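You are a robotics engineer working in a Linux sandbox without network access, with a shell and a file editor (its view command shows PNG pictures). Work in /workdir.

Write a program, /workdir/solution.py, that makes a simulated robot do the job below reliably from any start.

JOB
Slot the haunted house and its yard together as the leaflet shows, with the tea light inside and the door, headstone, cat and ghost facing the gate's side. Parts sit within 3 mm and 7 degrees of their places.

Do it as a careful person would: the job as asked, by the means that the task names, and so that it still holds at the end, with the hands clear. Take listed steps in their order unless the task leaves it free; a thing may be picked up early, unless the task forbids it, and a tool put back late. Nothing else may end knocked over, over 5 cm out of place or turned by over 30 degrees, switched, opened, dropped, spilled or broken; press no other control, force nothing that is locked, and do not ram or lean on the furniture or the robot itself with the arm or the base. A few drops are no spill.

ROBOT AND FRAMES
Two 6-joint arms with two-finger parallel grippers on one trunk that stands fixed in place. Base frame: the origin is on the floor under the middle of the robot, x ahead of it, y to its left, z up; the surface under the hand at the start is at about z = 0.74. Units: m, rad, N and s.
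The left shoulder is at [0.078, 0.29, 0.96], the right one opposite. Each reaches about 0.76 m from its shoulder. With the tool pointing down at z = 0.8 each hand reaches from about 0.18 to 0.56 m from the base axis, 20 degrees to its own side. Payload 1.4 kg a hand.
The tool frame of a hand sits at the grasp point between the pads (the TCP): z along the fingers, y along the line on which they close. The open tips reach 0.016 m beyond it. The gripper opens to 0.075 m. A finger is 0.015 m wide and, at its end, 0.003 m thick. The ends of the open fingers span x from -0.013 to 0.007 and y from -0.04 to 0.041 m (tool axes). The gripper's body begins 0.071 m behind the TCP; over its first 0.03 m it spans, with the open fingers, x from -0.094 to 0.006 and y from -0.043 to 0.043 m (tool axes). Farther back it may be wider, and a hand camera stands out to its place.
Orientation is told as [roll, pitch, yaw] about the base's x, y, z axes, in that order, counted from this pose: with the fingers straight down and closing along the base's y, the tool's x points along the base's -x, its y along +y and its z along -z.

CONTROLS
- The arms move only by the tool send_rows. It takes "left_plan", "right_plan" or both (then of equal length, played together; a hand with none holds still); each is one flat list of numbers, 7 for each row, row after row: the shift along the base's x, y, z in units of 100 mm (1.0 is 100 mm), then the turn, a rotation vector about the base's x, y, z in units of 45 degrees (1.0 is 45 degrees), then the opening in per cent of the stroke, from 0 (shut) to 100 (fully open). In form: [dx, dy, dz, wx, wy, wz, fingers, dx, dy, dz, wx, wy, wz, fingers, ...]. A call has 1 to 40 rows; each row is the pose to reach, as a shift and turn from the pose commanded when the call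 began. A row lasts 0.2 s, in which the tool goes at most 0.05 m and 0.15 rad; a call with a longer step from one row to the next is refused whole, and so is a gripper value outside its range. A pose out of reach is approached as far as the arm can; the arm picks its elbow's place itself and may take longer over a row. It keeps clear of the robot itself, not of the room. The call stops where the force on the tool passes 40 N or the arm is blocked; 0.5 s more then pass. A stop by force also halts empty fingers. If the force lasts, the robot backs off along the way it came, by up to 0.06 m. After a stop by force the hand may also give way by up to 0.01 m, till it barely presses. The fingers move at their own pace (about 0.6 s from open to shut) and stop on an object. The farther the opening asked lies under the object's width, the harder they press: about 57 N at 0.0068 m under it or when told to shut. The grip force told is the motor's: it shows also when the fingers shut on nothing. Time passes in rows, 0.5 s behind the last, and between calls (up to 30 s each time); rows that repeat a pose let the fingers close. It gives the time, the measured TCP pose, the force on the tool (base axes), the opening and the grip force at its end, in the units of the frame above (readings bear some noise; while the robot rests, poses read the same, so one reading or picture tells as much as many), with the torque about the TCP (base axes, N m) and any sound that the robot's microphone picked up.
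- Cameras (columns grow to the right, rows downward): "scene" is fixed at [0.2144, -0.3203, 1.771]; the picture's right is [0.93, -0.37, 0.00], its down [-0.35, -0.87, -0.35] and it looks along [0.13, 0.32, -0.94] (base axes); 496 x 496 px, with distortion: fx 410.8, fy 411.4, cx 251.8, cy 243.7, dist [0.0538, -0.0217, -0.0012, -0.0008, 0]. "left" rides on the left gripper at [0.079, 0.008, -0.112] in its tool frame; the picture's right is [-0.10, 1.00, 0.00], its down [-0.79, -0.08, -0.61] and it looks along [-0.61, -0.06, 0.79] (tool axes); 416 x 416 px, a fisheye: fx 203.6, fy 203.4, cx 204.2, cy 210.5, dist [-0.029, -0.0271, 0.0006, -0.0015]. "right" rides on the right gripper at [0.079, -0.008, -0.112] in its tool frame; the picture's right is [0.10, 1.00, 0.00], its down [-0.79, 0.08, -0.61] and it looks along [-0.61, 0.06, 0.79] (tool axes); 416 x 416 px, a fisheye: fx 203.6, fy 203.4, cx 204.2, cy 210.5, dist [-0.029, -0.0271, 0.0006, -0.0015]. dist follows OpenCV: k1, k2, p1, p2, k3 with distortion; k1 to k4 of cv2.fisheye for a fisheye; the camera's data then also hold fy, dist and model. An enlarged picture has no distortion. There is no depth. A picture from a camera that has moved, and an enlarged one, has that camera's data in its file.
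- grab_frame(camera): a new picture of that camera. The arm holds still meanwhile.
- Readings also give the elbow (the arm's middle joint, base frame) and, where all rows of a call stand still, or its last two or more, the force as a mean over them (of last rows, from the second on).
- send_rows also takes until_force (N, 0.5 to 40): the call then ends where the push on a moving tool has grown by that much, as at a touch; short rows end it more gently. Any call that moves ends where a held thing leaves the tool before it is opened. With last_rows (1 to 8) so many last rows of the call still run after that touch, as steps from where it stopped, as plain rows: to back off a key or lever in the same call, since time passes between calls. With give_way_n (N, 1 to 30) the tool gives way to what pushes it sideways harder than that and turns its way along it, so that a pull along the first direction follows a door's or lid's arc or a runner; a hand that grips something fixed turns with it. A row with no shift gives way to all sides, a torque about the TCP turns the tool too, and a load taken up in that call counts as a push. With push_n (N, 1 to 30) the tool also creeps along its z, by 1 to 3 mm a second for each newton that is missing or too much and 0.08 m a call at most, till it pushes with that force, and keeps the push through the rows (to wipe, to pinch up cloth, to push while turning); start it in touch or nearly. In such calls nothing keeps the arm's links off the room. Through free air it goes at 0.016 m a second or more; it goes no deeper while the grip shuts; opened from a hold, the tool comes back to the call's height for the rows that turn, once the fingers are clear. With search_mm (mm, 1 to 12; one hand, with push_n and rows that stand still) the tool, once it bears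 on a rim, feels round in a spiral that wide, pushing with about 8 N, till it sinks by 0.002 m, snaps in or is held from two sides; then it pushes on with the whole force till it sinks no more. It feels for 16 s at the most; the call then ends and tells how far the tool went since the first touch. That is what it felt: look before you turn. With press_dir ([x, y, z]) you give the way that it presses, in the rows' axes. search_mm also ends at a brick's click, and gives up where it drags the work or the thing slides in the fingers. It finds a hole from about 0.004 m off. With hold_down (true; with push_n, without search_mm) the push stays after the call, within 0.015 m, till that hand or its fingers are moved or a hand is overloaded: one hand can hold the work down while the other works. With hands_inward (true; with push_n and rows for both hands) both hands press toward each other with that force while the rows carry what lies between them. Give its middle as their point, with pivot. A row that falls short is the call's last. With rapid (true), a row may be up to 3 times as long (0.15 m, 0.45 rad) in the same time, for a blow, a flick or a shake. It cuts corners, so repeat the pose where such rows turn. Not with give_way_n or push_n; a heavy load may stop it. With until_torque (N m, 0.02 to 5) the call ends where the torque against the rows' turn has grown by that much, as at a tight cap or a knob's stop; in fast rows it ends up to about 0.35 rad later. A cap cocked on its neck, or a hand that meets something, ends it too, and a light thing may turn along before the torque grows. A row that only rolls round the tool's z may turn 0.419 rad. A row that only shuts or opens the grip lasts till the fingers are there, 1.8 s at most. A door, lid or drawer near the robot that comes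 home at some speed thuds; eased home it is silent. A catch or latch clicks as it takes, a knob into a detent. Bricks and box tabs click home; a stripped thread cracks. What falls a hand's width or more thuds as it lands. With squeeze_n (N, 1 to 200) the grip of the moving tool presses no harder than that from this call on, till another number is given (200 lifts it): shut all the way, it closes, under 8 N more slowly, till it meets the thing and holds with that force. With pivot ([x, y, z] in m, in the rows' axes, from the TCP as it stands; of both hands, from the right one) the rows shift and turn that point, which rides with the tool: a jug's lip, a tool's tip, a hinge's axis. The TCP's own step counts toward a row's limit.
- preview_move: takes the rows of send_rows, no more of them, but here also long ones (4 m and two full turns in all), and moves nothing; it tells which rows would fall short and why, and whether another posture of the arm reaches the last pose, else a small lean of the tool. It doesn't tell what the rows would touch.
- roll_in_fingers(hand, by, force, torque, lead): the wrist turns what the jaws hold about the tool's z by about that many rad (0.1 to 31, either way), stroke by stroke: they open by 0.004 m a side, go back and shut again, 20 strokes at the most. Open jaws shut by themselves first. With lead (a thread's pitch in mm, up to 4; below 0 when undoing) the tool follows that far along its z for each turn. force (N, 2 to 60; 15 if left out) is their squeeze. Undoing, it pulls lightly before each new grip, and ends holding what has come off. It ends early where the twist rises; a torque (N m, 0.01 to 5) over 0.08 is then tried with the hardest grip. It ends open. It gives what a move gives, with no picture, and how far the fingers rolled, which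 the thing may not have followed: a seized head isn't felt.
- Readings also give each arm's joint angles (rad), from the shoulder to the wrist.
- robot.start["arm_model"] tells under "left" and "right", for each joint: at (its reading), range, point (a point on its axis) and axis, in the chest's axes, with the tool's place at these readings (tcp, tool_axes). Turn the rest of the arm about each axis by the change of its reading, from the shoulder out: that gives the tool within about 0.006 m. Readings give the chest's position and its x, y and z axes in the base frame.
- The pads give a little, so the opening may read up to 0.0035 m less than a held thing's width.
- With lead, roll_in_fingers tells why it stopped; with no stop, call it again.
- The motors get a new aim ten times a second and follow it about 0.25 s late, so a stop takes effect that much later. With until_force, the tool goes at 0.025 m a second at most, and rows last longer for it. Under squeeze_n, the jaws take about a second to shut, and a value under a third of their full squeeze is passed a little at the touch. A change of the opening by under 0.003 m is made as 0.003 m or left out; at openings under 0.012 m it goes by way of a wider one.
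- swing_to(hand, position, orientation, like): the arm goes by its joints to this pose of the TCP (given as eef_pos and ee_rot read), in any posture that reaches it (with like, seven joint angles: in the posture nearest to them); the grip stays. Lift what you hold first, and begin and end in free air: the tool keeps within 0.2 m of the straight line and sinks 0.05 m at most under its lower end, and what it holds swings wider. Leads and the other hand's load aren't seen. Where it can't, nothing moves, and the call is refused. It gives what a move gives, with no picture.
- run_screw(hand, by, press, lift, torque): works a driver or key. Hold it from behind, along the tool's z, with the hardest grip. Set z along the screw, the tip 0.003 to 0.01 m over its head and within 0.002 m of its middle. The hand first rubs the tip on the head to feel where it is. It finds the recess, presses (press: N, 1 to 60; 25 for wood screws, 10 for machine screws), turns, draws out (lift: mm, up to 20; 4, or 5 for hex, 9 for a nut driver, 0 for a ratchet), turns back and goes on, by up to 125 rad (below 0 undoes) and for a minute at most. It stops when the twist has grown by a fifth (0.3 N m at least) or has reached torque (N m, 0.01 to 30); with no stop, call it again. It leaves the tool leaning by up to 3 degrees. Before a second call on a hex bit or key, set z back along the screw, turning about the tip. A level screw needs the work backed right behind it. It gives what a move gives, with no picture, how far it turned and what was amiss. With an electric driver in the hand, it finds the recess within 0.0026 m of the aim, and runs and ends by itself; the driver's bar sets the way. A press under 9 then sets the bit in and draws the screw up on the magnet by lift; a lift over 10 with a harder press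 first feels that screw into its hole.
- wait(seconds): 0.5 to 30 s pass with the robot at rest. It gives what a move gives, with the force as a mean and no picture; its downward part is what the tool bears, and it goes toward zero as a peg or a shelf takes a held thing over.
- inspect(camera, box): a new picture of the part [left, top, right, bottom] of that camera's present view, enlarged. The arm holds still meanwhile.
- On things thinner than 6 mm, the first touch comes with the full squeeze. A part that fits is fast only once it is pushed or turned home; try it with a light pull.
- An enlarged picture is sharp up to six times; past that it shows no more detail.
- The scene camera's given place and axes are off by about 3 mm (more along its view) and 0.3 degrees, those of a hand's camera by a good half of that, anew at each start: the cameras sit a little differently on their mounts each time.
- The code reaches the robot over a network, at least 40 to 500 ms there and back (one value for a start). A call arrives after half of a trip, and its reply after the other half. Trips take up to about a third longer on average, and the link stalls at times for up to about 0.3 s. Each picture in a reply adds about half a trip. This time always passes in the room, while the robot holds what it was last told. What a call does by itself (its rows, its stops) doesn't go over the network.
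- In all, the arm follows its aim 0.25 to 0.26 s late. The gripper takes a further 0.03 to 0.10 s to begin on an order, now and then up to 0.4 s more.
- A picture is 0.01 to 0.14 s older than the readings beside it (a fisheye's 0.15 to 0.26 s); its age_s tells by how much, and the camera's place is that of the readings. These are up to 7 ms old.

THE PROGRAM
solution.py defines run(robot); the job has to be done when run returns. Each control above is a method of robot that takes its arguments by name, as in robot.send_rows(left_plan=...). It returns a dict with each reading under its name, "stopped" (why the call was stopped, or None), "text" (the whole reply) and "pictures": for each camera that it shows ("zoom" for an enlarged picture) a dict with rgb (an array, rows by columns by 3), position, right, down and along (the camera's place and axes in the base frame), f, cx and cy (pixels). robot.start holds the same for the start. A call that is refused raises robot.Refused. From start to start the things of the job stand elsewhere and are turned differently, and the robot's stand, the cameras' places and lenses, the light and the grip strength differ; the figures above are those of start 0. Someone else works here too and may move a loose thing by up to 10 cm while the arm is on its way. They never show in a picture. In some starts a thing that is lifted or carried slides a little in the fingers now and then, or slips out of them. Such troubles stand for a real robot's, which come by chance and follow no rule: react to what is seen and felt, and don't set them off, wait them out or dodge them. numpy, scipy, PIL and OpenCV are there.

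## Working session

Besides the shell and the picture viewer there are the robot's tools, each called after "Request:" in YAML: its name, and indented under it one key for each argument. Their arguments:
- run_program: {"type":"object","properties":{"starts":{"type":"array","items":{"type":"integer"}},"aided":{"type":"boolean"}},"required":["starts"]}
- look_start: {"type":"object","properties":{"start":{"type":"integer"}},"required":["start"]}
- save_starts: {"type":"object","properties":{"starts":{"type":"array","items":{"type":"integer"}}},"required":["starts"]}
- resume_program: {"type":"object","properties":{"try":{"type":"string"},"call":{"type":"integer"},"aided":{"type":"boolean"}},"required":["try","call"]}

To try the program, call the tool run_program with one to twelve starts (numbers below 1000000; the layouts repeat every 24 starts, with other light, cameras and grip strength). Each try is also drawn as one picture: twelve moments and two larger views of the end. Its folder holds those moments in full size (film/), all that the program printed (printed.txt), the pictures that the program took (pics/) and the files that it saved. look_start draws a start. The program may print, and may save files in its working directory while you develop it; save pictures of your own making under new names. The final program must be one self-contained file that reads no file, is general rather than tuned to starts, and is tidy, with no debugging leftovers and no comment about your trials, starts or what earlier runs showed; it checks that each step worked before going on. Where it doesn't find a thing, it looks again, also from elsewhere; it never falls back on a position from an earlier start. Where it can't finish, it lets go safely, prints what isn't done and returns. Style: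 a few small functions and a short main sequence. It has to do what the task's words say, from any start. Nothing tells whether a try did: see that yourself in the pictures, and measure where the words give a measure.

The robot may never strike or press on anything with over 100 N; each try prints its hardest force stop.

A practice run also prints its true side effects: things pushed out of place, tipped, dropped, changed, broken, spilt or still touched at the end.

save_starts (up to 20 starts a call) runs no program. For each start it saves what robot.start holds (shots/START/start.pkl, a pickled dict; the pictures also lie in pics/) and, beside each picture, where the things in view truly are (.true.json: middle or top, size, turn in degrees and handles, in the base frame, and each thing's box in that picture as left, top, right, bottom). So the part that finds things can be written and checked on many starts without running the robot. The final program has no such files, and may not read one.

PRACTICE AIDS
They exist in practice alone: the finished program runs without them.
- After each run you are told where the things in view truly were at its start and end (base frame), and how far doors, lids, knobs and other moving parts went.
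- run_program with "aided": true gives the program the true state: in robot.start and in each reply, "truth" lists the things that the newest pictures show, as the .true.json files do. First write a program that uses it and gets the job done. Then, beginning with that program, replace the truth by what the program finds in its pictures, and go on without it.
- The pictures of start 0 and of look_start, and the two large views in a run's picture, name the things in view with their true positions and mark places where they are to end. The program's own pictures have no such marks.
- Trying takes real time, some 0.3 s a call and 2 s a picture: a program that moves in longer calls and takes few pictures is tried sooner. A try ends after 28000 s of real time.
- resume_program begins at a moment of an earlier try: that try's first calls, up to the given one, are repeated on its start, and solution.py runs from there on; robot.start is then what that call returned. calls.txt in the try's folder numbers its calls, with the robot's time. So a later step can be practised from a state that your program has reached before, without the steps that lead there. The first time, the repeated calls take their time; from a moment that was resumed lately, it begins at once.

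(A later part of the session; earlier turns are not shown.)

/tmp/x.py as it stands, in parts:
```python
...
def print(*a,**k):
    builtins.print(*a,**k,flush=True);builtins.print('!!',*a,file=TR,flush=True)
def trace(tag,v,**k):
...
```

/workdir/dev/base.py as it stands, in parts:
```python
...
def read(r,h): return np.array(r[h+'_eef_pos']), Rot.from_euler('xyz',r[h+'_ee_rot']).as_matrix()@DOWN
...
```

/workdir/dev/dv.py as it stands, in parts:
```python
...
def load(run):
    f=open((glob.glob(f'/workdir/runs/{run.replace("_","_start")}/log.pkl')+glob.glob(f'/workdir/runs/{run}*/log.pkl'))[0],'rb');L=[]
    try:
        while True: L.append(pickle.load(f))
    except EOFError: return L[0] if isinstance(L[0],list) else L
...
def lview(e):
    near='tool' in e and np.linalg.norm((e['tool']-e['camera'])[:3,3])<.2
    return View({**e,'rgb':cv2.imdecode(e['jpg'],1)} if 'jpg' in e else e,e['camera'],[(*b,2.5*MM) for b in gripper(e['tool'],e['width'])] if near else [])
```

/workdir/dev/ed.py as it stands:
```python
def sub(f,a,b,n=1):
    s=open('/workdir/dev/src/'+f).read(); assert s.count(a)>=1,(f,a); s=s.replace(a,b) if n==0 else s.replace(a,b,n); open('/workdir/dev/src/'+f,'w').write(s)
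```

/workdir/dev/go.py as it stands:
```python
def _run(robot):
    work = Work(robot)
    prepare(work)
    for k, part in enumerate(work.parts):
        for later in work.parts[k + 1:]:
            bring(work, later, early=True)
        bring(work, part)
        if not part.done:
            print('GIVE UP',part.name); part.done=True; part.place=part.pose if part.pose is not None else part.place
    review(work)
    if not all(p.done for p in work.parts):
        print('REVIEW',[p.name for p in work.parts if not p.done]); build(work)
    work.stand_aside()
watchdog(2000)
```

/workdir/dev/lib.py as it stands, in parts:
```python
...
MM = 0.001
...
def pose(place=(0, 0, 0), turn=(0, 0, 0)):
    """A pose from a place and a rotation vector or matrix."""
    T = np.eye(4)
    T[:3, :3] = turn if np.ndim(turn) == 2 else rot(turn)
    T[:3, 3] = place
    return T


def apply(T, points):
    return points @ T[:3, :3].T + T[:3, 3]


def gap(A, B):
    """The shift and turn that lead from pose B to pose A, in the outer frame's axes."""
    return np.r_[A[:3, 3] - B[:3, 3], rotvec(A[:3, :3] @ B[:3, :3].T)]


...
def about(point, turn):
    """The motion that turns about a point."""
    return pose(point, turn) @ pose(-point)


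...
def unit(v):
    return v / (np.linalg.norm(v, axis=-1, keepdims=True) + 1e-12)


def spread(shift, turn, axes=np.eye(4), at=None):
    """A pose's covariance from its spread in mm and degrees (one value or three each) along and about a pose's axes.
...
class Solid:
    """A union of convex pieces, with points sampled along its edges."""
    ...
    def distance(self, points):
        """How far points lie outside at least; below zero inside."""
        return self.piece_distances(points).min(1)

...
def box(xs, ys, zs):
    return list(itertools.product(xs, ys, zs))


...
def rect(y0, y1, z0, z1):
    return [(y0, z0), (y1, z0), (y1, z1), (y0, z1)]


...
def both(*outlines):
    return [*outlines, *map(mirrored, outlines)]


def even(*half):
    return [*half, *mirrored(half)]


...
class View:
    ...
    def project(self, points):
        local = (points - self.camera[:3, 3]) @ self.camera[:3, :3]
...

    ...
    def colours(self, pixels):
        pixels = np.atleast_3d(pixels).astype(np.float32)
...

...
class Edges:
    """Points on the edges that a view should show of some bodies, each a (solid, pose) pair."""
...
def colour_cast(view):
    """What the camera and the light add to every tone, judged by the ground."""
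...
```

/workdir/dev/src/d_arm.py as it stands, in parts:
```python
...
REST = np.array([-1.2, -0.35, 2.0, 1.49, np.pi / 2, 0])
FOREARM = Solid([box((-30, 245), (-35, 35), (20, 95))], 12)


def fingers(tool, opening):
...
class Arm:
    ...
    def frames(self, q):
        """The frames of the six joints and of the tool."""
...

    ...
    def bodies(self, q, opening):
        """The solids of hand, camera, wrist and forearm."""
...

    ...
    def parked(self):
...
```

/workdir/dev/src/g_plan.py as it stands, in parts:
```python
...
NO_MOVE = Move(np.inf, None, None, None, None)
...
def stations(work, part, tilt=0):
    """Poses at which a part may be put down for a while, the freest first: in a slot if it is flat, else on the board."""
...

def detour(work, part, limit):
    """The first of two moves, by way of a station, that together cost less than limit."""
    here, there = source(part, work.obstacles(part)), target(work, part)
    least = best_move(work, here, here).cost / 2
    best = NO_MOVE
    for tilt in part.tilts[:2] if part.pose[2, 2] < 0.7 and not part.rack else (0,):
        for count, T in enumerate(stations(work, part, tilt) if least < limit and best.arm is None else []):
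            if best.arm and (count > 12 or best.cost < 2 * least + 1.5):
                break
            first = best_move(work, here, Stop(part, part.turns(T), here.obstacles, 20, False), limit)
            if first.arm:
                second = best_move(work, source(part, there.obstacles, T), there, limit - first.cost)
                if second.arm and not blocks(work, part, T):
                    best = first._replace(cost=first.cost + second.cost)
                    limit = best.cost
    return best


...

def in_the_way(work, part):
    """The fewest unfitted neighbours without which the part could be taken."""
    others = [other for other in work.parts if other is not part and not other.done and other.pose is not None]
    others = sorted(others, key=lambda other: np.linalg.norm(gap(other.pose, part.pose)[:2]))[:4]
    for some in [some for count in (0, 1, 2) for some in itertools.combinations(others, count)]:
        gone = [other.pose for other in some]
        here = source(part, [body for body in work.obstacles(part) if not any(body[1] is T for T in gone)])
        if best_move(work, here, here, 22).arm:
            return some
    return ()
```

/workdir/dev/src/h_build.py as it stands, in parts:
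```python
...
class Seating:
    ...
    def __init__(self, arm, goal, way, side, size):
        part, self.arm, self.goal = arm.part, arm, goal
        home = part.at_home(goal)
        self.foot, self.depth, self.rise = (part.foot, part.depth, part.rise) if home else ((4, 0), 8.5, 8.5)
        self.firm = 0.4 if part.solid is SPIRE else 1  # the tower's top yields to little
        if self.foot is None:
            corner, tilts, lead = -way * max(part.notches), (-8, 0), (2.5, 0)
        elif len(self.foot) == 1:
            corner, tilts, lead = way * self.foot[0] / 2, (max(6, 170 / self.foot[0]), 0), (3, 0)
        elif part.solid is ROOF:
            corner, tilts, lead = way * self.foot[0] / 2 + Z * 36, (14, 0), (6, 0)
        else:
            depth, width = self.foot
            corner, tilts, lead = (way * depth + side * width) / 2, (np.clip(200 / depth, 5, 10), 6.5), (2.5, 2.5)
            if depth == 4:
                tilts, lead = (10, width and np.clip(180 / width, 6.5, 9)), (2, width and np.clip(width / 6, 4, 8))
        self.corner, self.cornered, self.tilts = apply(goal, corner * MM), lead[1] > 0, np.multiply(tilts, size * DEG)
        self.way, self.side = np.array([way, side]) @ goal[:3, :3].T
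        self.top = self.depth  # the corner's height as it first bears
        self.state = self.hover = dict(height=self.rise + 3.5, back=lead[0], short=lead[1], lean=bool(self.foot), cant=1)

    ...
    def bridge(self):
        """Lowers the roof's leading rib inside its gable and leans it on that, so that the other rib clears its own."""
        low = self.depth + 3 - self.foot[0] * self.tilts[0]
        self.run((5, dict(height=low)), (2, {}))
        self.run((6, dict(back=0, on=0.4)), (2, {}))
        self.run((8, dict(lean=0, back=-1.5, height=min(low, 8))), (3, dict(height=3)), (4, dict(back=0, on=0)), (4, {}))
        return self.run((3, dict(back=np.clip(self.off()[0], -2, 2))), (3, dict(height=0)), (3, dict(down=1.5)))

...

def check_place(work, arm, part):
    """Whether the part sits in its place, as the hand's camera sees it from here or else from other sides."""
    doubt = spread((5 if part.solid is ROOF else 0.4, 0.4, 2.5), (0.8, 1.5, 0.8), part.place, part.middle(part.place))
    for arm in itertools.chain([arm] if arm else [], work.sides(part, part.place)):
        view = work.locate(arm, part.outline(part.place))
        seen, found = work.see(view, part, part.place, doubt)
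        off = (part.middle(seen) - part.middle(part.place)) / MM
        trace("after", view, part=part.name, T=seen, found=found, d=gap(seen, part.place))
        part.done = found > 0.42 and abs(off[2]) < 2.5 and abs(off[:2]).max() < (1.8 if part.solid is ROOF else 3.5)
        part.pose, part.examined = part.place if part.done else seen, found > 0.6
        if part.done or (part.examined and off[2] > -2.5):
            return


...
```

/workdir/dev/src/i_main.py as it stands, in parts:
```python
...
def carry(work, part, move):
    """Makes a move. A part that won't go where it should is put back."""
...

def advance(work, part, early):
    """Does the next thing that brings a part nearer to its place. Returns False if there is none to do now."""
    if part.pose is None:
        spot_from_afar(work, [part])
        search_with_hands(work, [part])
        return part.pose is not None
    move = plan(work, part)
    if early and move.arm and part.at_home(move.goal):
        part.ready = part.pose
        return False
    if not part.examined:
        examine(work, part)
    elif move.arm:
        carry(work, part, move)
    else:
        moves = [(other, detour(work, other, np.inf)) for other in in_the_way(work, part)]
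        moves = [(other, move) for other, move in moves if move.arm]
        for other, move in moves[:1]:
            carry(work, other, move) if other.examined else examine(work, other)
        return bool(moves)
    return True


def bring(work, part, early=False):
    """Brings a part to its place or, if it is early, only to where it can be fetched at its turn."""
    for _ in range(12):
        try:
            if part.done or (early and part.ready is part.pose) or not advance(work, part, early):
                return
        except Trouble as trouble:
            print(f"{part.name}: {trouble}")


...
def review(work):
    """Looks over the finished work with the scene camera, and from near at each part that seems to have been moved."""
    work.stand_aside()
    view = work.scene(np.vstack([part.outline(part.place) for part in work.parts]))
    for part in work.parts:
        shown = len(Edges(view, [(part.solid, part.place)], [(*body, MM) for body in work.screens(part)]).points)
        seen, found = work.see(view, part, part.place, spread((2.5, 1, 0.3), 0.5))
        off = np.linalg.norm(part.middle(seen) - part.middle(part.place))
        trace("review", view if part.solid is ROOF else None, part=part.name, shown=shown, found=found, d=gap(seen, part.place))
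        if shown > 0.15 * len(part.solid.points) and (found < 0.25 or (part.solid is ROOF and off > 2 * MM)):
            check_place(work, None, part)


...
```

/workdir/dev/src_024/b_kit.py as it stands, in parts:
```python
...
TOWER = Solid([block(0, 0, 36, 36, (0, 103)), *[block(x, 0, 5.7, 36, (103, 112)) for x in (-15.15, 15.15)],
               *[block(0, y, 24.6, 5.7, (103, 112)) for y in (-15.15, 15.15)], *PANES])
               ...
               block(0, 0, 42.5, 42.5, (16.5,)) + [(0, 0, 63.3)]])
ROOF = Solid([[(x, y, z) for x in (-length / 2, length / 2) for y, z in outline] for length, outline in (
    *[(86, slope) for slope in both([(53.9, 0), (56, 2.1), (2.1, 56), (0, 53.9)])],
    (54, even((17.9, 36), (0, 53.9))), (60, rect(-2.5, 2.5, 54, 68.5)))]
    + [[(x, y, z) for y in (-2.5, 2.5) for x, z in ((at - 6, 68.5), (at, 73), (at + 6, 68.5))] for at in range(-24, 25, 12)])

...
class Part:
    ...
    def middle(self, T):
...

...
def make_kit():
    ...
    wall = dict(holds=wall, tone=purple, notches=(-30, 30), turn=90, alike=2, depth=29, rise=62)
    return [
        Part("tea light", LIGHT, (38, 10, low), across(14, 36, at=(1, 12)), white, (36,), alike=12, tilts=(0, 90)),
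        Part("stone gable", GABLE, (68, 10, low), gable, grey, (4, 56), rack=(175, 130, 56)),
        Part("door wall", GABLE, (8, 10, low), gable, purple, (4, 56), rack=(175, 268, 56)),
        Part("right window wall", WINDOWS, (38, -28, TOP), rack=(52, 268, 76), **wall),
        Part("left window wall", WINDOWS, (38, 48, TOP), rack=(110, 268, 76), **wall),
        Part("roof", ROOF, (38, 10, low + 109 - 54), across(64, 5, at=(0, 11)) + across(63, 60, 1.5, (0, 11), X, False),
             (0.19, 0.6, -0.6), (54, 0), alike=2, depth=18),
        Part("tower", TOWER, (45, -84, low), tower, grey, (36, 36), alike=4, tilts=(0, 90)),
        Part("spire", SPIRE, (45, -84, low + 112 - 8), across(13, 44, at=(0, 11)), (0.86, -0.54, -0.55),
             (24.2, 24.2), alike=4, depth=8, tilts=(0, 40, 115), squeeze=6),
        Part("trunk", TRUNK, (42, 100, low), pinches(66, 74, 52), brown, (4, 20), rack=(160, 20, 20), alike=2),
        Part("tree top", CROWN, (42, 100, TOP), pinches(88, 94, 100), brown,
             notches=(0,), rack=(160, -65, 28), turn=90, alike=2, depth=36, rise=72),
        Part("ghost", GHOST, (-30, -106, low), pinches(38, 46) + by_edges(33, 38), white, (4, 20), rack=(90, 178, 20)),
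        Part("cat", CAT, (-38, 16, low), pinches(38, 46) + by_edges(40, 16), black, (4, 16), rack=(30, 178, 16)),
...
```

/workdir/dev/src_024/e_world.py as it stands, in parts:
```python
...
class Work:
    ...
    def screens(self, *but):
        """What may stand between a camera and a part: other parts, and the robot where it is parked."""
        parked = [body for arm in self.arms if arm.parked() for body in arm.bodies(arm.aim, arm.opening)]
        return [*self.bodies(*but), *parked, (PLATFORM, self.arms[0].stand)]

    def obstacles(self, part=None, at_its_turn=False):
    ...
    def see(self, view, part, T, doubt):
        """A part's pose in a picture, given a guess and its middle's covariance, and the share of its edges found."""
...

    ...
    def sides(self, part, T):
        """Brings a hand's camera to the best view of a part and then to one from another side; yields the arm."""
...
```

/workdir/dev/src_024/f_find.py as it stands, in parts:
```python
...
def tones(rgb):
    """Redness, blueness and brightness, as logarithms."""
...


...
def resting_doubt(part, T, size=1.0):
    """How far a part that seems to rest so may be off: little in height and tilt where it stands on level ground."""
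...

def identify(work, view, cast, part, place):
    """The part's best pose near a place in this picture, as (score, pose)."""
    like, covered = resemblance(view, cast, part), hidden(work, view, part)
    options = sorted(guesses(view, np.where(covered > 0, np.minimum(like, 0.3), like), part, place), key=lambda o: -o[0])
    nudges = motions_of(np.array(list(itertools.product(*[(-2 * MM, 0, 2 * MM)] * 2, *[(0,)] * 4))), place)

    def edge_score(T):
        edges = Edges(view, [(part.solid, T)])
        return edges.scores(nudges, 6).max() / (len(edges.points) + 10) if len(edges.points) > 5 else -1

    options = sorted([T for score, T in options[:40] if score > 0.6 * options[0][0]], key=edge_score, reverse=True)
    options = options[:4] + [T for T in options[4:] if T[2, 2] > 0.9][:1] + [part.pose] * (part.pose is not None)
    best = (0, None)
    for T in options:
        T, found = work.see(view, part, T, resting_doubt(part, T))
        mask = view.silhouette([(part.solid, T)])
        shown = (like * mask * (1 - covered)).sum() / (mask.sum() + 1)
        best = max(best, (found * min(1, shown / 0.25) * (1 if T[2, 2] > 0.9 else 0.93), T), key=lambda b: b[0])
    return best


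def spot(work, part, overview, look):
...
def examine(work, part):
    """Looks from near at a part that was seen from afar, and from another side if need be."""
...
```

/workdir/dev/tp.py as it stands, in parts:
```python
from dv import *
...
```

View /workdir/dev/a.png

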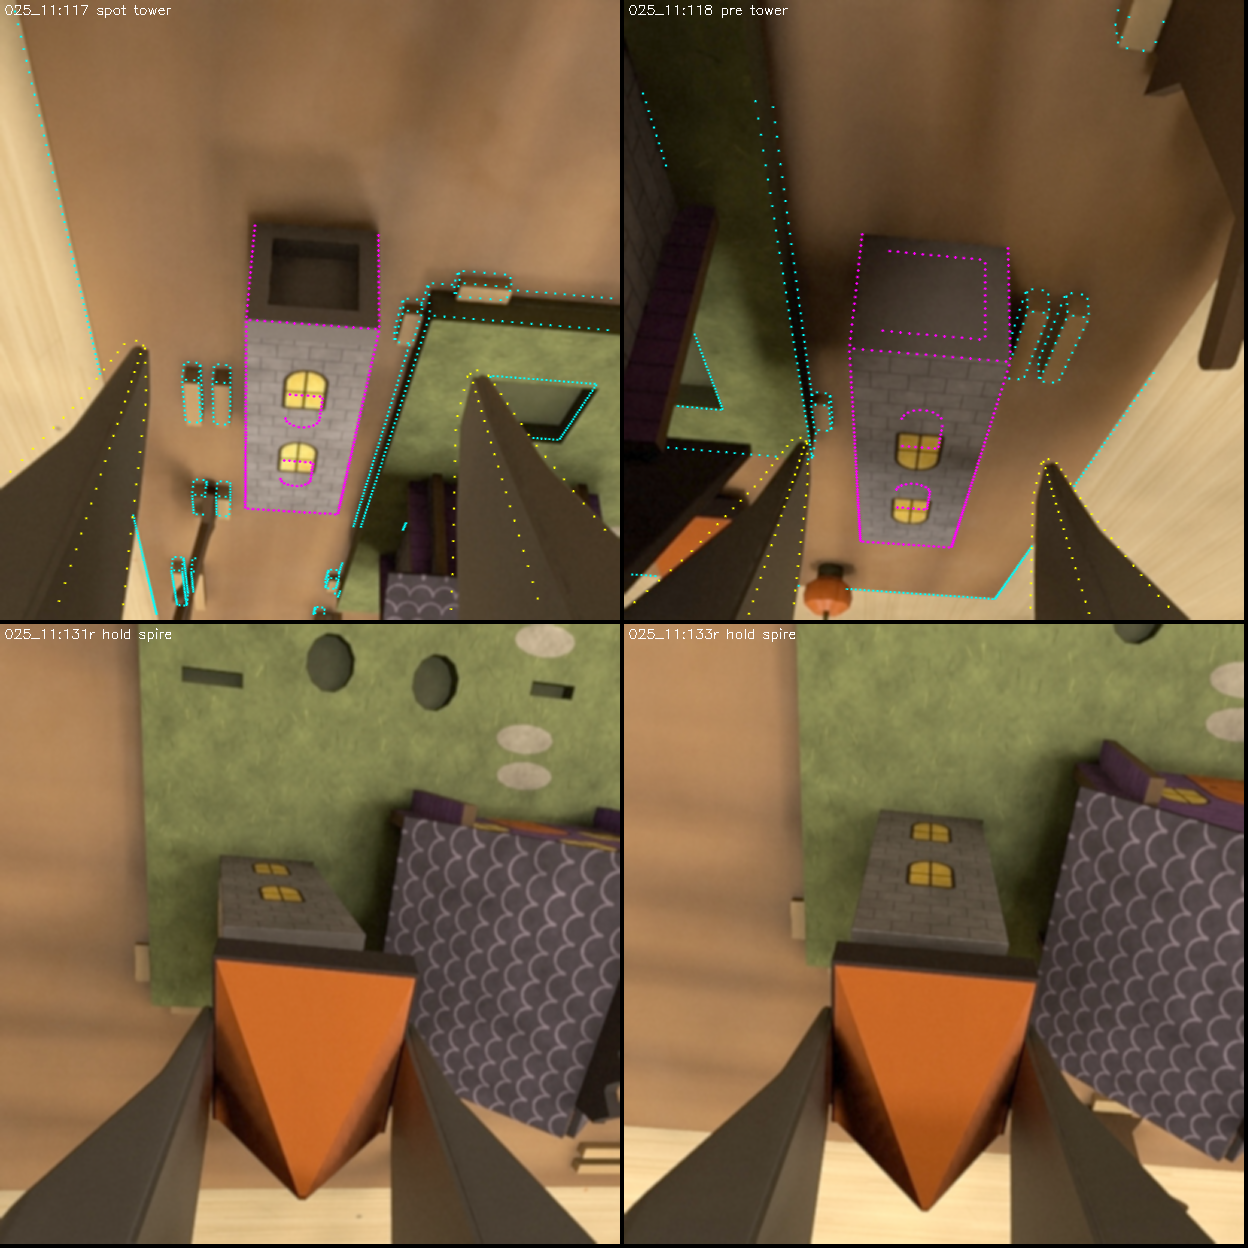

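```bash
cd /workdir/dev; grep -E "MOVE|!!|spot" ../runs/025_start18/trace.txt | cut -c1-150 | head -40; cat ts.py; cat tq.py; python3 m.py 025_18:1r 2
```

```text
   7 c8 spot  #1 part=roof score=0.67 at=176,-184,36
  11 c9 spot  #2 part=tower score=0.35 at=-116,48,18
  13 c10 spot  #3 part=tower score=0.29 at=-112,-118,18
  14 c11 spot  #4 part=tower score=0.26 at=-26,-390,18
  15 c12 spot  #5 part=tower score=0.43 at=-38,-340,18
  17 c13 spot  #6 part=tower score=0.3 at=-46,-290,18
  19 c14 spot  #7 part=spire score=0.67 at=28,-174,22
  20 c15 spot  #8 part=tea light score=0.83 at=64,-290,18
  21 c16 spot  #9 part=yellow pumpkin score=0 at=262,22,12
  21 c17 spot  #10 part=yellow pumpkin score=0 at=298,34,12
  42 c37 spot  #12 part=tower score=0 at=178,388,18
  43 c38 spot  #13 part=tower score=0.36 at=192,598,18
  44 c39 spot  #14 part=tower score=0.46 at=150,430,18
  45 c40 spot  #15 part=tower score=0 at=218,-528,18
  45 c41 spot  #16 part=tower score=0.3 at=132,486,18
  50 c44 spot  #18 part=orange pumpkin score=0.72 at=-154,-330,14
  53 c47 spot  #20 part=yellow pumpkin score=0.59 at=-122,-200,12
  58 c50 spot  #22 part=tower score=0.62 at=126,-600,18
  60 c51 spot  #23 part=tower score=0.49 at=-176,-586,18
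  60 c52 spot  #24 part=tower score=0 at=-18,12,18
  62 c53 spot  #25 part=tower score=0.14 at=-102,88,18
  63 c54 spot  #26 part=tower score=0 at=196,384,18
 112 c54 MOVE  part=tower arm=right cost=14 z=0.7,0,0.7 at=-10,0,4 w=36 to=-53,-237,18
!! tower: the tower is not where it was
 147 c60 spot  #29 part=tower score=0.21 at=179,-597,10
 148 c61 spot  #30 part=tower score=0.11 at=2,-600,18
 149 c62 spot  #31 part=tower score=0.059 at=54,-600,18
 151 c63 spot  #32 part=tower score=0.36 at=202,-600,18
 152 c64 spot  #33 part=tower score=0.38 at=146,-600,18
 154 c65 spot  #34 part=tower score=0.31 at=224,-526,18
 157 c68 spot  #36 part=tower score=0.15 at=179,-597,10
 159 c69 spot  #37 part=tower score=0.11 at=-158,-600,18
 160 c70 spot  #38 part=tower score=0.17 at=-156,-550,18
 161 c71 spot  #39 part=tower score=0.35 at=224,-536,18
 163 c72 spot  #40 part=tower score=0.37 at=238,-432,18
 164 c73 spot  #41 part=tower score=0.45 at=222,-480,18
!! tower: the tower is not where it seemed to be
 171 c78 spot  #43 part=tower score=0.31 at=-110,-124,18
 173 c79 spot  #44 part=tower score=0.35 at=-116,46,18
 176 c80 spot  #45 part=tower score=0.61 at=-22,-398,18
from dv import *
class R: pass
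def restore(run,call=None):
    d=f'/workdir/runs/{run.replace("_","_start")}';fs=sorted(glob.glob(d+'/state*.pkl'),key=lambda f:int(f.split('state')[1][:-4]))
    s=pickle.load(open(fs[-1] if call is None else f'{d}/state{call}.pkl','rb'))
    r=R();r.start=pickle.load(open('/workdir/shots/0/start.pkl','rb'));w=Work(r);w.camera=s['camera']
    for p,x in zip(w.parts,s['parts']): p.__dict__.update(x)
    for a,x in zip(w.arms,s['arms']): a.__dict__.update(x)
    return w,{p.name:p for p in w.parts}
NB=['f1','f2','palm','cam','wrist','fore','held']
def tight(w,arm,q,op,obst,part=None):
    names={id(p.solid):p.name for p in w.parts};names.update({id(JIG):'jig',id(ROOM):'room',id(PLATFORM):'plat',id(WALLS):'wall'})
    return min((float(round(clearance([b],[o],.03)*1000,1)),bn,names[id(o[0])]) for bn,b in zip(NB,arm.bodies(q,op)) for o in obst)
def why(w,st,arm,g,T):
    tool=T@g.tool;op=g.opening if st.taking else release_opening(g);out=[]
    if tool[2,2]>-.25: return 'up'
    for nm,t in (('at',tool),('back',backed(tool,.05)),('up',raised(tool,st.rise*MM))):
        q=arm.solve(t,.03)
        if q is None:
            q=arm.joints_for(t)
            return nm+(':far' if q is None else ':lim%d'%np.argmin(np.minimum(q-LIMITS[:,0],LIMITS[:,1]-q)*[1,1,.3,1,1,1]))
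        out.append(tight(w,arm,q,op,st.obstacles))
    return str(min(out))
from tp import *
import sys
DXY={0:(0,0),1:(0,-.05),11:(0,-.05),2:(.15,.1),3:(.1,0),4:(.05,.1),13:(.05,.1),5:(.1,.05),12:(.1,.05),6:(0,.05),7:(0,.05),14:(.1,.1),17:(.1,.1),18:(0,.1)}
F=pickle.load(open('found.pkl','rb'))
def layout(s):
    dx,dy=DXY.get(s,(.05,.05));w=world(dx,dy);o=np.array([.343+dx,-.065+dy,.748]);T={};P={p.name:p for p in w.parts}
    for f in glob.glob(f'/workdir/shots/{s}/**/*.true.json',recursive=True):
        t=json.load(open(f));t=t if isinstance(t,list) else t.get('things',t)
        for x in t: T[x['name']]=x
    for n,k in (('tower','square tower'),('roof','gabled roof'),('spire','tower spire'),('tea light','battery tea light')):
        x=T[k];R=P[n].solid.resting(Y*(np.pi/2 if x['tilt']>45 else 0));c=np.array(x['centre'])-o
        P[n].pose=pose(c*[1,1,0],Z*(x['yaw']+(90 if n=='roof' else -90 if x['tilt']>45 else 0))*DEG)@R
        P[n].pose[2,3]+=ground_height(c)
        if F.get(s,{}).get(n) is not None and n in('roof','tower'): P[n].pose=F[s][n]
    if s==17: P['tower'].pose=pose([.251,-.12,.022],P['tower'].pose[:3,:3])@pose(-Z*.056)
    for n,d in (('orange pumpkin',(-.1,-.3,0)),('yellow pumpkin',(-.14,-.19,-.008))):
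        P[n].pose=F.get(s,{}).get(n) if F.get(s,{}).get(n) is not None else pose(d)
    return w
def home(p,m): return m.goal is not None and any(abs(m.goal-T).max()<1e-6 for T in p.turns(p.place))
if __name__=='__main__':
  for s in [int(a) for a in sys.argv[1:]]:
    w=layout(s);t0=time.time();o=f'{s}:';ok=set()
    def do(p,m):
        global o
        if not home(p,m) or m.cost>4.5 or p.name=='tower': o+=f" [{p.name} {desc(m)}"+('' if home(p,m) else f" ->{np.round(m.goal[:2,3]*1000)} t{np.degrees(np.arccos(min(1,m.goal[2,2]))):.0f}")+']'
        p.pose=m.goal;p.slotted=bool(p.rack);p.done=home(p,m)
    for k,p in enumerate(w.parts):
        for q in w.parts[k+1:]:
            if q.name not in ok:
                m=plan(w,q)
                if not m.arm:
                    B=in_the_way(w,q);o+=f' ({q.name} blocked by {[b.name for b in B]})'
                    for b in B:
                        m=detour(w,b,np.inf)
                        if m.arm: do(b,m)
                    m=plan(w,q) if B else m
                if m.arm:
                    if home(q,m): ok.add(q.name)
                    else: do(q,m)
        for _ in range(4):
            m=plan(w,p)
            if not m.arm: o+=f' **{p.name} NONE**';p.pose=p.place;p.done=True;break
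            do(p,m)
            if p.done: break
    print(o,f'{time.time()-t0:.0f}s',flush=True)
```

View /workdir/dev/a.png

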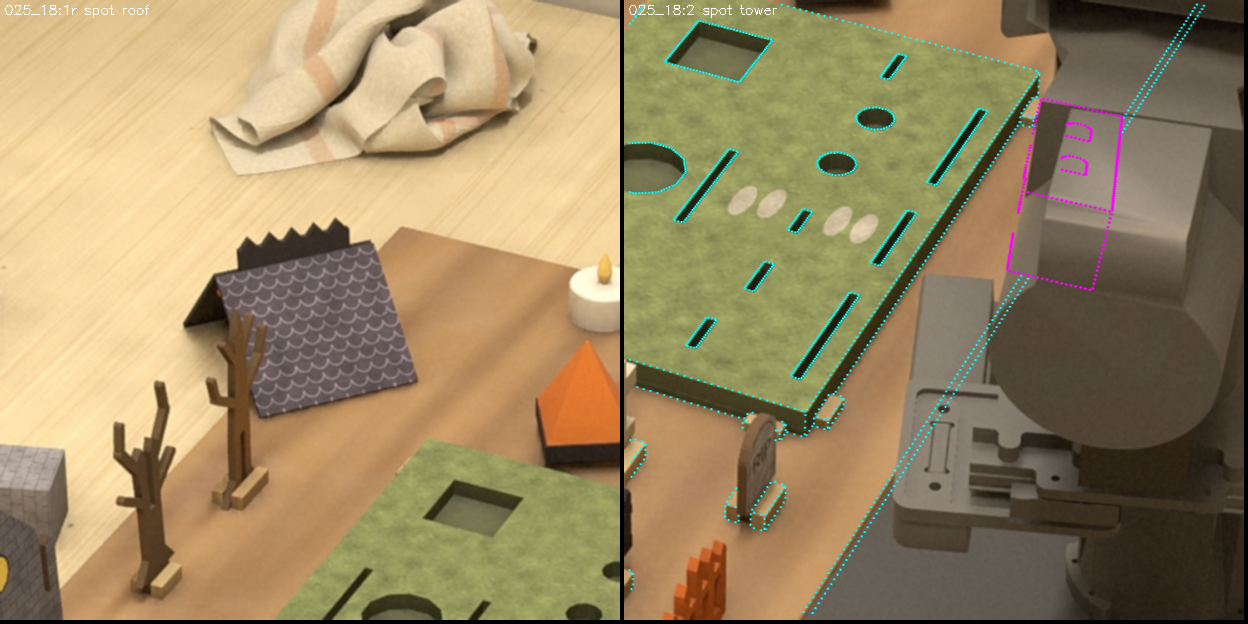

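```bash
cd /workdir/dev; grep -E "MOVE|!!|spot" ../runs/025_start18/trace.txt | cut -c1-150 | tail -n +41 | awk '/spot/ && $6 ~ /score=0.[0-4]/ {next} {print}' | head -50; python3 m.py 025_18:0r 22 45 11r
```

```text
 192 c88 spot  #50 part=tower score=0.5 at=218,-36,18
 193 c89 spot  #51 part=tower score=0.81 at=246,6,18
 207 c89 MOVE  part=tower arm=left cost=11 z=0.9,0,0.5 at=-11,0,6 w=36 to=-53,-237,18
 254 c107 MOVE  part=ghost arm=left cost=1.2 z=0,0,-1 at=0,0,38 w=4 to=-78,-78,4
 295 c125 MOVE  part=tower arm=right cost=2.2 z=0.8,0,-0.6 at=-5,0,94 w=36 to=-25,-285,0
!! orange pumpkin: the tower is not where it was
 325 c134 spot  #61 part=tower score=0.85 at=-26,-283,15
 335 c134 MOVE  part=tower arm=right cost=2.7 z=0.9,0,-0.3 at=-6,0,92 w=36 to=-25,-285,0
 366 c148 MOVE  part=tower arm=right cost=0.31 z=0,0,-1 at=0,0,96 w=36 to=-25,-285,0
 390 c162 MOVE  part=tower arm=right cost=0.31 z=0,0,-1 at=0,0,96 w=36 to=-25,-285,0
 410 c175 MOVE  part=tower arm=right cost=0.31 z=0,0,-1 at=0,0,96 w=36 to=-25,-285,0
 429 c188 MOVE  part=tower arm=right cost=0.31 z=0,0,-1 at=0,0,96 w=36 to=-25,-285,0
 448 c201 MOVE  part=tower arm=right cost=0.31 z=0,0,-1 at=0,0,96 w=36 to=-25,-285,0
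 467 c214 MOVE  part=tower arm=right cost=0.31 z=0,0,-1 at=0,0,96 w=36 to=-25,-285,0
 486 c227 MOVE  part=tower arm=right cost=0.31 z=0,0,-1 at=0,0,96 w=36 to=-25,-285,0
 505 c240 MOVE  part=tower arm=right cost=0.31 z=0,0,-1 at=0,0,96 w=36 to=-25,-285,0
 524 c253 MOVE  part=tower arm=right cost=0.31 z=0,0,-1 at=0,0,96 w=36 to=-25,-285,0
 541 c269 spot  #93 part=tea light score=0.92 at=65,-293,19
 542 c269 MOVE  part=tea light arm=right cost=1.1 z=0,0,-1 at=1,0,26 w=36 to=38,10,4
 573 c291 MOVE  part=tower arm=right cost=0.24 z=0,0,-1 at=0,0,96 w=36 to=30,-285,0
 595 c305 MOVE  part=tower arm=right cost=0.2 z=0,0,-1 at=0,0,96 w=36 to=30,-285,0
 612 c318 MOVE  part=tower arm=right cost=0.2 z=0,0,-1 at=0,0,96 w=36 to=30,-285,0
 628 c331 MOVE  part=tower arm=right cost=0.2 z=0,0,-1 at=0,0,96 w=36 to=30,-285,0
 644 c344 MOVE  part=tower arm=right cost=0.2 z=0,0,-1 at=0,0,96 w=36 to=30,-285,0
 662 c357 MOVE  part=tower arm=right cost=0.2 z=0,0,-1 at=0,0,96 w=36 to=30,-285,0
 679 c370 MOVE  part=tower arm=right cost=0.2 z=0,0,-1 at=0,0,96 w=36 to=30,-285,0
 696 c383 MOVE  part=tower arm=right cost=0.2 z=0,0,-1 at=0,0,96 w=36 to=30,-285,0
 715 c396 MOVE  part=tower arm=right cost=0.2 z=0,0,-1 at=0,0,96 w=36 to=30,-285,0
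 737 c409 MOVE  part=tower arm=right cost=0.2 z=0,0,-1 at=0,0,96 w=36 to=30,-285,0
 760 c422 MOVE  part=tower arm=right cost=0.2 z=0,0,-1 at=0,0,96 w=36 to=30,-285,0
 783 c435 MOVE  part=tower arm=right cost=0.2 z=0,0,-1 at=0,0,96 w=36 to=30,-285,0
 795 c448 MOVE  part=stone gable arm=left cost=0.48 z=0,-0.2,-1 at=0,0,85 w=4 to=68,10,4
 827 c473 MOVE  part=tower arm=right cost=0.6 z=0,0,-1 at=0,0,96 w=36 to=30,-285,0
 847 c489 MOVE  part=tower arm=right cost=0.2 z=0,0,-1 at=0,0,96 w=36 to=30,-285,0
 864 c502 MOVE  part=tower arm=right cost=0.2 z=0,0,-1 at=0,0,96 w=36 to=30,-285,0
 880 c515 MOVE  part=tower arm=right cost=0.2 z=0,0,-1 at=0,0,96 w=36 to=30,-285,0
 895 c528 MOVE  part=tower arm=right cost=0.2 z=0,0,-1 at=0,0,96 w=36 to=30,-285,0
 913 c541 MOVE  part=tower arm=right cost=0.2 z=0,0,-1 at=0,0,96 w=36 to=30,-285,0
 931 c554 MOVE  part=tower arm=right cost=0.2 z=0,0,-1 at=0,0,96 w=36 to=30,-285,0
 951 c567 MOVE  part=tower arm=right cost=0.2 z=0,0,-1 at=0,0,96 w=36 to=30,-285,0
 968 c580 MOVE  part=tower arm=right cost=0.2 z=0,0,-1 at=0,0,96 w=36 to=30,-285,0
 986 c593 MOVE  part=tower arm=right cost=0.2 z=0,0,-1 at=0,0,96 w=36 to=30,-285,0
1002 c606 MOVE  part=tower arm=right cost=0.2 z=0,0,-1 at=0,0,96 w=36 to=30,-285,0
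1020 c619 MOVE  part=tower arm=right cost=0.2 z=0,0,-1 at=0,0,96 w=36 to=30,-285,0
1033 c632 MOVE  part=door wall arm=left cost=0.43 z=0,0,-1 at=0,0,85 w=4 to=8,10,4
1065 c657 MOVE  part=tower arm=right cost=0.6 z=0,0,-1 at=0,0,96 w=36 to=30,-285,0
1086 c673 MOVE  part=tower arm=right cost=0.2 z=0,0,-1 at=0,0,96 w=36 to=30,-285,0
1105 c686 MOVE  part=tower arm=right cost=0.2 z=0,0,-1 at=0,0,96 w=36 to=30,-285,0
1124 c699 MOVE  part=tower arm=right cost=0.2 z=0,0,-1 at=0,0,96 w=36 to=30,-285,0
1143 c712 MOVE  part=tower arm=right cost=0.2 z=0,0,-1 at=0,0,96 w=36 to=30,-285,0
```

View /workdir/dev/a.png

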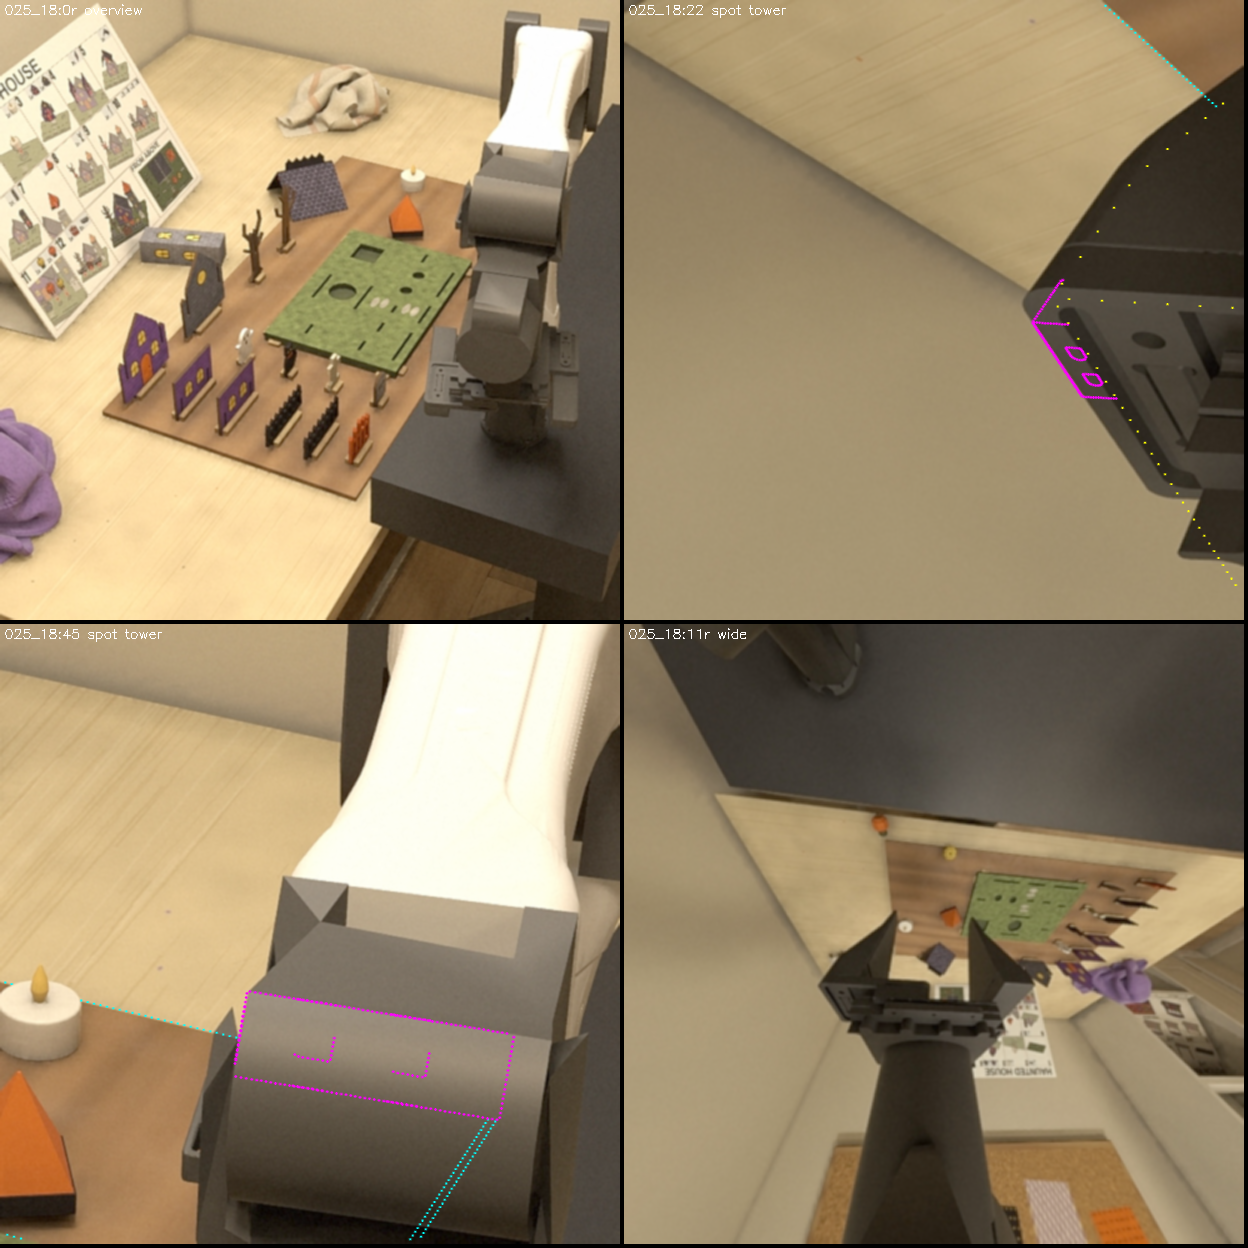

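```bash
cd /workdir/dev; cp -r src src_025; python3 - <<'E'
from ed import sub
# roof
sub('b_kit.py','''ROOF = Solid([[(x, y, z) for x in (-length / 2, length / 2) for y, z in outline] for length, outline in (
    *[(86, slope) for slope in both([(53.9, 0), (56, 2.1), (2.1, 56), (0, 53.9)])],
    (54, even((17.9, 36), (0, 53.9))), (60, rect(-2.5, 2.5, 54, 68.5)))]
''','''ROOF = Solid([[(x, y, z) for x in ends for y, z in outline] for ends, outline in (
    *[((-43, 43), slope) for slope in both([(53.9, 0), (56, 2.1), (2.1, 56), (0, 53.9)])],
    *[(rib, even((17.9, 36), (0, 53.9))) for rib in ((-36.3, -34), (34, 36.3))], ((-30, 30), rect(-2.5, 2.5, 54, 68.5)))]
''')
sub('b_kit.py','(0.19, 0.6, -0.6), (54, 0)','(0.19, 0.6, -0.6), (68, 0)')
sub('h_build.py','corner, tilts, lead = way * self.foot[0] / 2 + Z * 36, (14, 0), (6, 0)','corner, tilts, lead = -way * self.foot[0] / 2 + Z * 36, (-11, 0), (5, 0)')
sub('h_build.py','''        """Lowers the roof's leading rib inside its gable and leans it on that, so that the other rib clears its own."""
        low = self.depth + 3 - self.foot[0] * self.tilts[0]''','''        """Lowers one of the roof's ribs outside its gable and draws it against that, so that the other clears its own."""
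        low = self.depth + 3 + self.foot[0] * self.tilts[0]''')
# robot's upper arms hide things from the scene camera
sub('d_arm.py','''FOREARM = Solid([box((-30, 245), (-35, 35), (20, 95))], 12)
''','''FOREARM = Solid([box((-30, 245), (-35, 35), (20, 95))], 12)
UPPER_ARM = Solid([box((-50, 50), (-55, 55), (-50, 310))], 1000)
''')
sub('e_world.py','''        parked = [body for arm in self.arms if arm.parked() for body in arm.bodies(arm.aim, arm.opening)]
''','''        parked = [body for arm in self.arms if arm.parked()
                  for body in (*arm.bodies(arm.aim, arm.opening), (UPPER_ARM, arm.frames(arm.aim)[1]))]
''')
sub('f_find.py','''def identify(work''','''def lit_panes(view, cast, T):
    """The share of a tower's panes that show yellow where they should; none do if it is taken end for end."""
    spots = np.array(box((18.1,), (-2.5, 2.5), (44, 46.5, 84, 86.5))) * MM
    shares = [0]
    for U in [T @ pose(turn=Z * k * np.pi / 2) for k in range(4)]:
        points = apply(U, spots)
        if U[:3, 0] @ unit(view.camera[:3, 3] - points[0]) > 0.25:
            shares.append(np.mean(tones(view.colours(view.project(points)[None])[0])[:, 1] - cast[1] < 0.1))
    return max(shares)


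def identify(work''')
sub('f_find.py','''    for T in options:
        T, found = work.see(view, part, T, resting_doubt(part, T))
        mask''','''    for T in options:
        T, found = work.see(view, part, T, resting_doubt(part, T))
        if part.solid is TOWER:
            reverse = T @ about(TOWER.middle, Y * np.pi)
            if T[2, 2] < 0.9 and lit_panes(view, cast, reverse) > lit_panes(view, cast, T):
                T, found = work.see(view, part, reverse, resting_doubt(part, reverse, 0.5))
            found *= min(1, 0.6 + lit_panes(view, cast, T))
        mask''')
# blockers
sub('g_plan.py','''def detour(work, part, limit):
    """The first of two moves, by way of a station, that together cost less than limit."""
''','''def detour(work, part, limit, suits=lambda T: True):
    """The first of two moves, by way of a station that suits, that together cost less than limit."""
''')
sub('g_plan.py','''enumerate(stations(work, part, tilt) if least''','''enumerate(filter(suits, stations(work, part, tilt)) if least''')
sub('g_plan.py','''def in_the_way(work, part):''','''def distance(part, other, T):
    """How far over the ground the other part would be from this one at T."""
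    return np.linalg.norm((other.middle(T) - part.middle(part.pose))[:2])


def making_way(work, part, other):
    """A move that takes the other part farther away from this one."""
    return detour(work, other, np.inf, lambda T: distance(part, other, T) > distance(part, other, other.pose) + 0.04)


def in_the_way(work, part):''')
sub('g_plan.py','key=lambda other: np.linalg.norm(gap(other.pose, part.pose)[:2]))[:4]','key=lambda other: distance(part, other, other.pose))[:4]')
sub('g_plan.py','def distance(part, other, T):','def apart(part, other, T):')
import re
s=open('src/g_plan.py').read().replace('distance(part, other,','apart(part, other,');open('src/g_plan.py','w').write(s)
sub('i_main.py','''        moves = [(other, detour(work, other, np.inf)) for other in in_the_way(work, part)]
        moves = [(other, move) for other, move in moves if move.arm]
        for other, move in moves[:1]:
            carry(work, other, move) if other.examined else examine(work, other)
        return bool(moves)
    return True
''','''        return clear_way(work, part)
    return True
''')
sub('i_main.py','''def advance(work''','''def clear_way(work, part):
    """Moves a neighbour out of the part's way, unless it will be fitted first. Returns whether one was seen to."""
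    for other in in_the_way(work, part):
        move = making_way(work, part, other) if work.parts.index(other) > work.parts.index(part) else NO_MOVE
        if move.arm:
            carry(work, other, move) if other.examined else examine(work, other)
            return True
    return False


def advance(work''')
sub('i_main.py','''            if part.done or (early and part.ready is part.pose) or not advance(work, part, early):''','''            if part.done or len(part.failed) > 5 or (early and part.ready is part.pose) or not advance(work, part, early):''')
sub('i_main.py','''    for part in work.parts:
        shown = len(Edges(view, [(part.solid, part.place)], [(*body, MM) for body in work.screens(part)]).points)
        seen, found = work.see(view, part, part.place, spread((2.5, 1, 0.3), 0.5))
        off = np.linalg.norm(part.middle(seen) - part.middle(part.place))
        trace("review", view if part.solid is ROOF else None, part=part.name, shown=shown, found=found, d=gap(seen, part.place))
        if shown > 0.15 * len(part.solid.points) and (found < 0.25 or (part.solid is ROOF and off > 2 * MM)):
            check_place(work, None, part)
''','''    sights = [work.see(view, part, part.place, spread((2.5, 1, 0.3), 0.5)) for part in work.parts]
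    offsets = np.array([part.middle(seen) - part.middle(part.place) for part, (seen, _) in zip(work.parts, sights)])
    for part, (_, found), off in zip(work.parts, sights, np.linalg.norm(offsets - np.median(offsets, 0), axis=1)):
        shown = len(Edges(view, [(part.solid, part.place)], [(*body, MM) for body in work.screens(part)]).points)
        trace("review", view if part.solid is ROOF else None, part=part.name, shown=shown, found=found, off=off / MM)
        if shown > 0.15 * len(part.solid.points) and (found < 0.25 or (part.solid is ROOF and off > 1.8 * MM)):
            check_place(work, None, part, 2.5)
''')
sub('h_build.py','''def check_place(work, arm, part):
    """Whether the part sits in its place, as the hand's camera sees it from here or else from other sides."""''','''def check_place(work, arm, part, play=1.8):
    """Notes whether the part sits in its place, seen from here or else from other sides. The roof has play (mm)."""''')
sub('h_build.py','< (1.8 if part.solid is ROOF else 3.5)','< (play if part.solid is ROOF else 3.5)')
E
./x.sh go.py; cat dv.py | head -50; ls
```

```text
"""helpers for looking at fits"""
import sys; sys.path.insert(0,'/workdir/dev')
import pickle,glob,time
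from lib import *
from PIL import Image
np.set_printoptions(precision=3,suppress=True,linewidth=170)
def campose(p): return pose(p['position'],np.array([p['right'],p['down'],p['along']]).T)
def save(im,n='a'): Image.fromarray(np.uint8(np.clip(im,0,255))).save(f'/workdir/dev/{n}.png')
def hp(ims):
    h=max(i.shape[0] for i in ims); return np.hstack([np.pad(i,((0,h-i.shape[0]),(0,4),(0,0))) for i in ims])
def vp(ims):
    w=max(i.shape[1] for i in ims); return np.vstack([np.pad(i,((0,4),(0,w-i.shape[1]),(0,0))) for i in ims])
def tile(ims,c): return vp([hp(ims[i:i+c]) for i in range(0,len(ims),c)])
def base_im(v,sc=2,gam=.75): return np.uint8(255*(np.clip(cv2.resize(v.rgb,None,fx=sc,fy=sc,interpolation=cv2.INTER_CUBIC),0,255)/255)**gam)
def dots(im,px,col,sc=2,r=3):
    for u in px:
        if np.abs(u).max()<3000: cv2.circle(im,tuple(np.round(((u+.5)*sc-.5)*4).astype(int).tolist()),r,col,-1,cv2.LINE_AA,2)
    return im
def show(v,bodies,others=(),sc=2,col=(0,255,255),im=None):
    e=Edges(v,bodies,others)
    return dots(base_im(v,sc) if im is None else im,v.project(e.points),col,sc)
def mmdeg(s): return ' '.join(f'{x:6.2f}' for x in np.r_[s[:3]/MM,s[3:]/DEG])
def load(run):
    f=open((glob.glob(f'/workdir/runs/{run.replace("_","_start")}/log.pkl')+glob.glob(f'/workdir/runs/{run}*/log.pkl'))[0],'rb');L=[]
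    try:
        while True: L.append(pickle.load(f))
    except EOFError: return L[0] if isinstance(L[0],list) else L
import json
def rpic(f):
    p=json.load(open(f[:-4]+'.json'));p={k:(np.array(v) if isinstance(v,list) else v) for k,v in p.items()};p['rgb']=np.array(Image.open(f).convert('RGB'));return p
class Replay:
    """gives back the zoom pictures of a run in order"""
    def __init__(s,run,start):
        s.start=pickle.load(open(f'/workdir/shots/{start}/start.pkl','rb'));s.files=sorted(glob.glob(f'/workdir/runs/{run}*/pics/*zoom*.png'));s.k=0
    def inspect(s,**k): s.k+=1;return {'pictures':{'zoom':rpic(s.files[min(s.k,len(s.files))-1])}}
def lview(e):
    near='tool' in e and np.linalg.norm((e['tool']-e['camera'])[:3,3])<.2
    return View({**e,'rgb':cv2.imdecode(e['jpg'],1)} if 'jpg' in e else e,e['camera'],[(*b,2.5*MM) for b in gripper(e['tool'],e['width'])] if near else [])
__pycache__
a.png
b.png
base.py
build.py
cam6.pkl
dv.py
e1.py
e10.py
e11.py
e2.py
e3.py
e4.py
e5.py
e6.py
e7.py
e8.py
e9.py
ed.py
faces.py
fit0.py
found.pkl
full.py
g6.pkl
go.py
k1.py
kin.py
lib.py
m.py
m1.py
mont.py
o1.txt
o2.txt
pfit.py
rec.py
sc.py
sc0.png
sc12.png
src
src_019
src_021
src_024
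src_025
st.py
t.py
t1.py
t2.py
t3.py
t4.out
t4.py
tf.py
tf2.py
tp.py
tq.py
tr.py
ts.py
tu.py
tv.py
tw.py
u.py
v.py
x.sh
```

```bash
cd /workdir/dev; cat > t.py <<'E'
from dv import *
import os
for d in sorted(glob.glob('/workdir/runs/02[3-5]_start*')):
    run=os.path.basename(d).replace('start','')
    try: L=load(run)
    except Exception as e: continue
    o=run+':'
    for i,e in enumerate(L):
        if e['tag'] in('wide','overview'): ov=e
        if e['tag']=='spot' and e['part']=='tower' and e['score']>.5:
            cast=colour_cast(lview(ov));v=lview(e);T=e['T']
            o+=f" [{i} s{e['score']:.2f} up{T[2,2]:.1f} {lit_panes(v,cast,T):.2f}/{lit_panes(v,cast,T@about(TOWER.middle,Y*np.pi)):.2f}]"
    print(o)
E
timeout 200 python3 t.py
```

```text
024_1: [3 s0.99 up1.0 1.00/0.00] [128 s0.92 up1.0 1.00/0.00]
024_12: [2 s0.65 up-0.2 0.00/0.25] [3 s0.95 up1.0 1.00/0.00] [56 s0.94 up1.0 1.00/0.00]
024_2: [2 s0.97 up1.0 1.00/0.00] [57 s0.88 up1.0 1.00/0.25]
024_5: [2 s0.90 up0.0 1.00/0.00] [11 s0.85 up0.0 1.00/0.00]
024_7: [2 s0.90 up-0.0 1.00/0.00] [17 s0.77 up0.0 1.00/0.00]
024_8: [2 s0.94 up1.0 1.00/0.00] [58 s0.94 up1.0 1.00/0.00]
025_11: [2 s0.90 up0.0 1.00/0.00] [10 s0.86 up0.0 1.00/0.00] [116 s0.54 up1.0 0.00/0.50] [117 s0.74 up0.0 0.00/1.00]
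025_13: [6 s0.95 up1.0 1.00/0.50] [70 s0.96 up1.0 1.00/0.00]
025_14: [3 s0.92 up1.0 1.00/0.00] [56 s0.82 up1.0 1.00/0.00]
025_17: [2 s0.65 up-0.0 0.88/0.50] [12 s0.68 up0.2 1.00/0.00]
025_18: [22 s0.62 up0.0 0.00/0.00] [45 s0.61 up0.1 0.00/0.00] [50 s0.50 up-0.0 0.50/0.00] [51 s0.81 up0.0 1.00/0.00] [61 s0.85 up0.0 1.00/0.00]
025_19: [3 s0.96 up1.0 1.00/0.00] [71 s0.92 up1.0 1.00/0.00]
025_3: [4 s0.95 up1.0 1.00/0.00] [106 s0.92 up1.0 1.00/0.00]
025_4: [2 s0.90 up0.0 1.00/0.00] [8 s0.81 up0.0 1.00/0.00]
```

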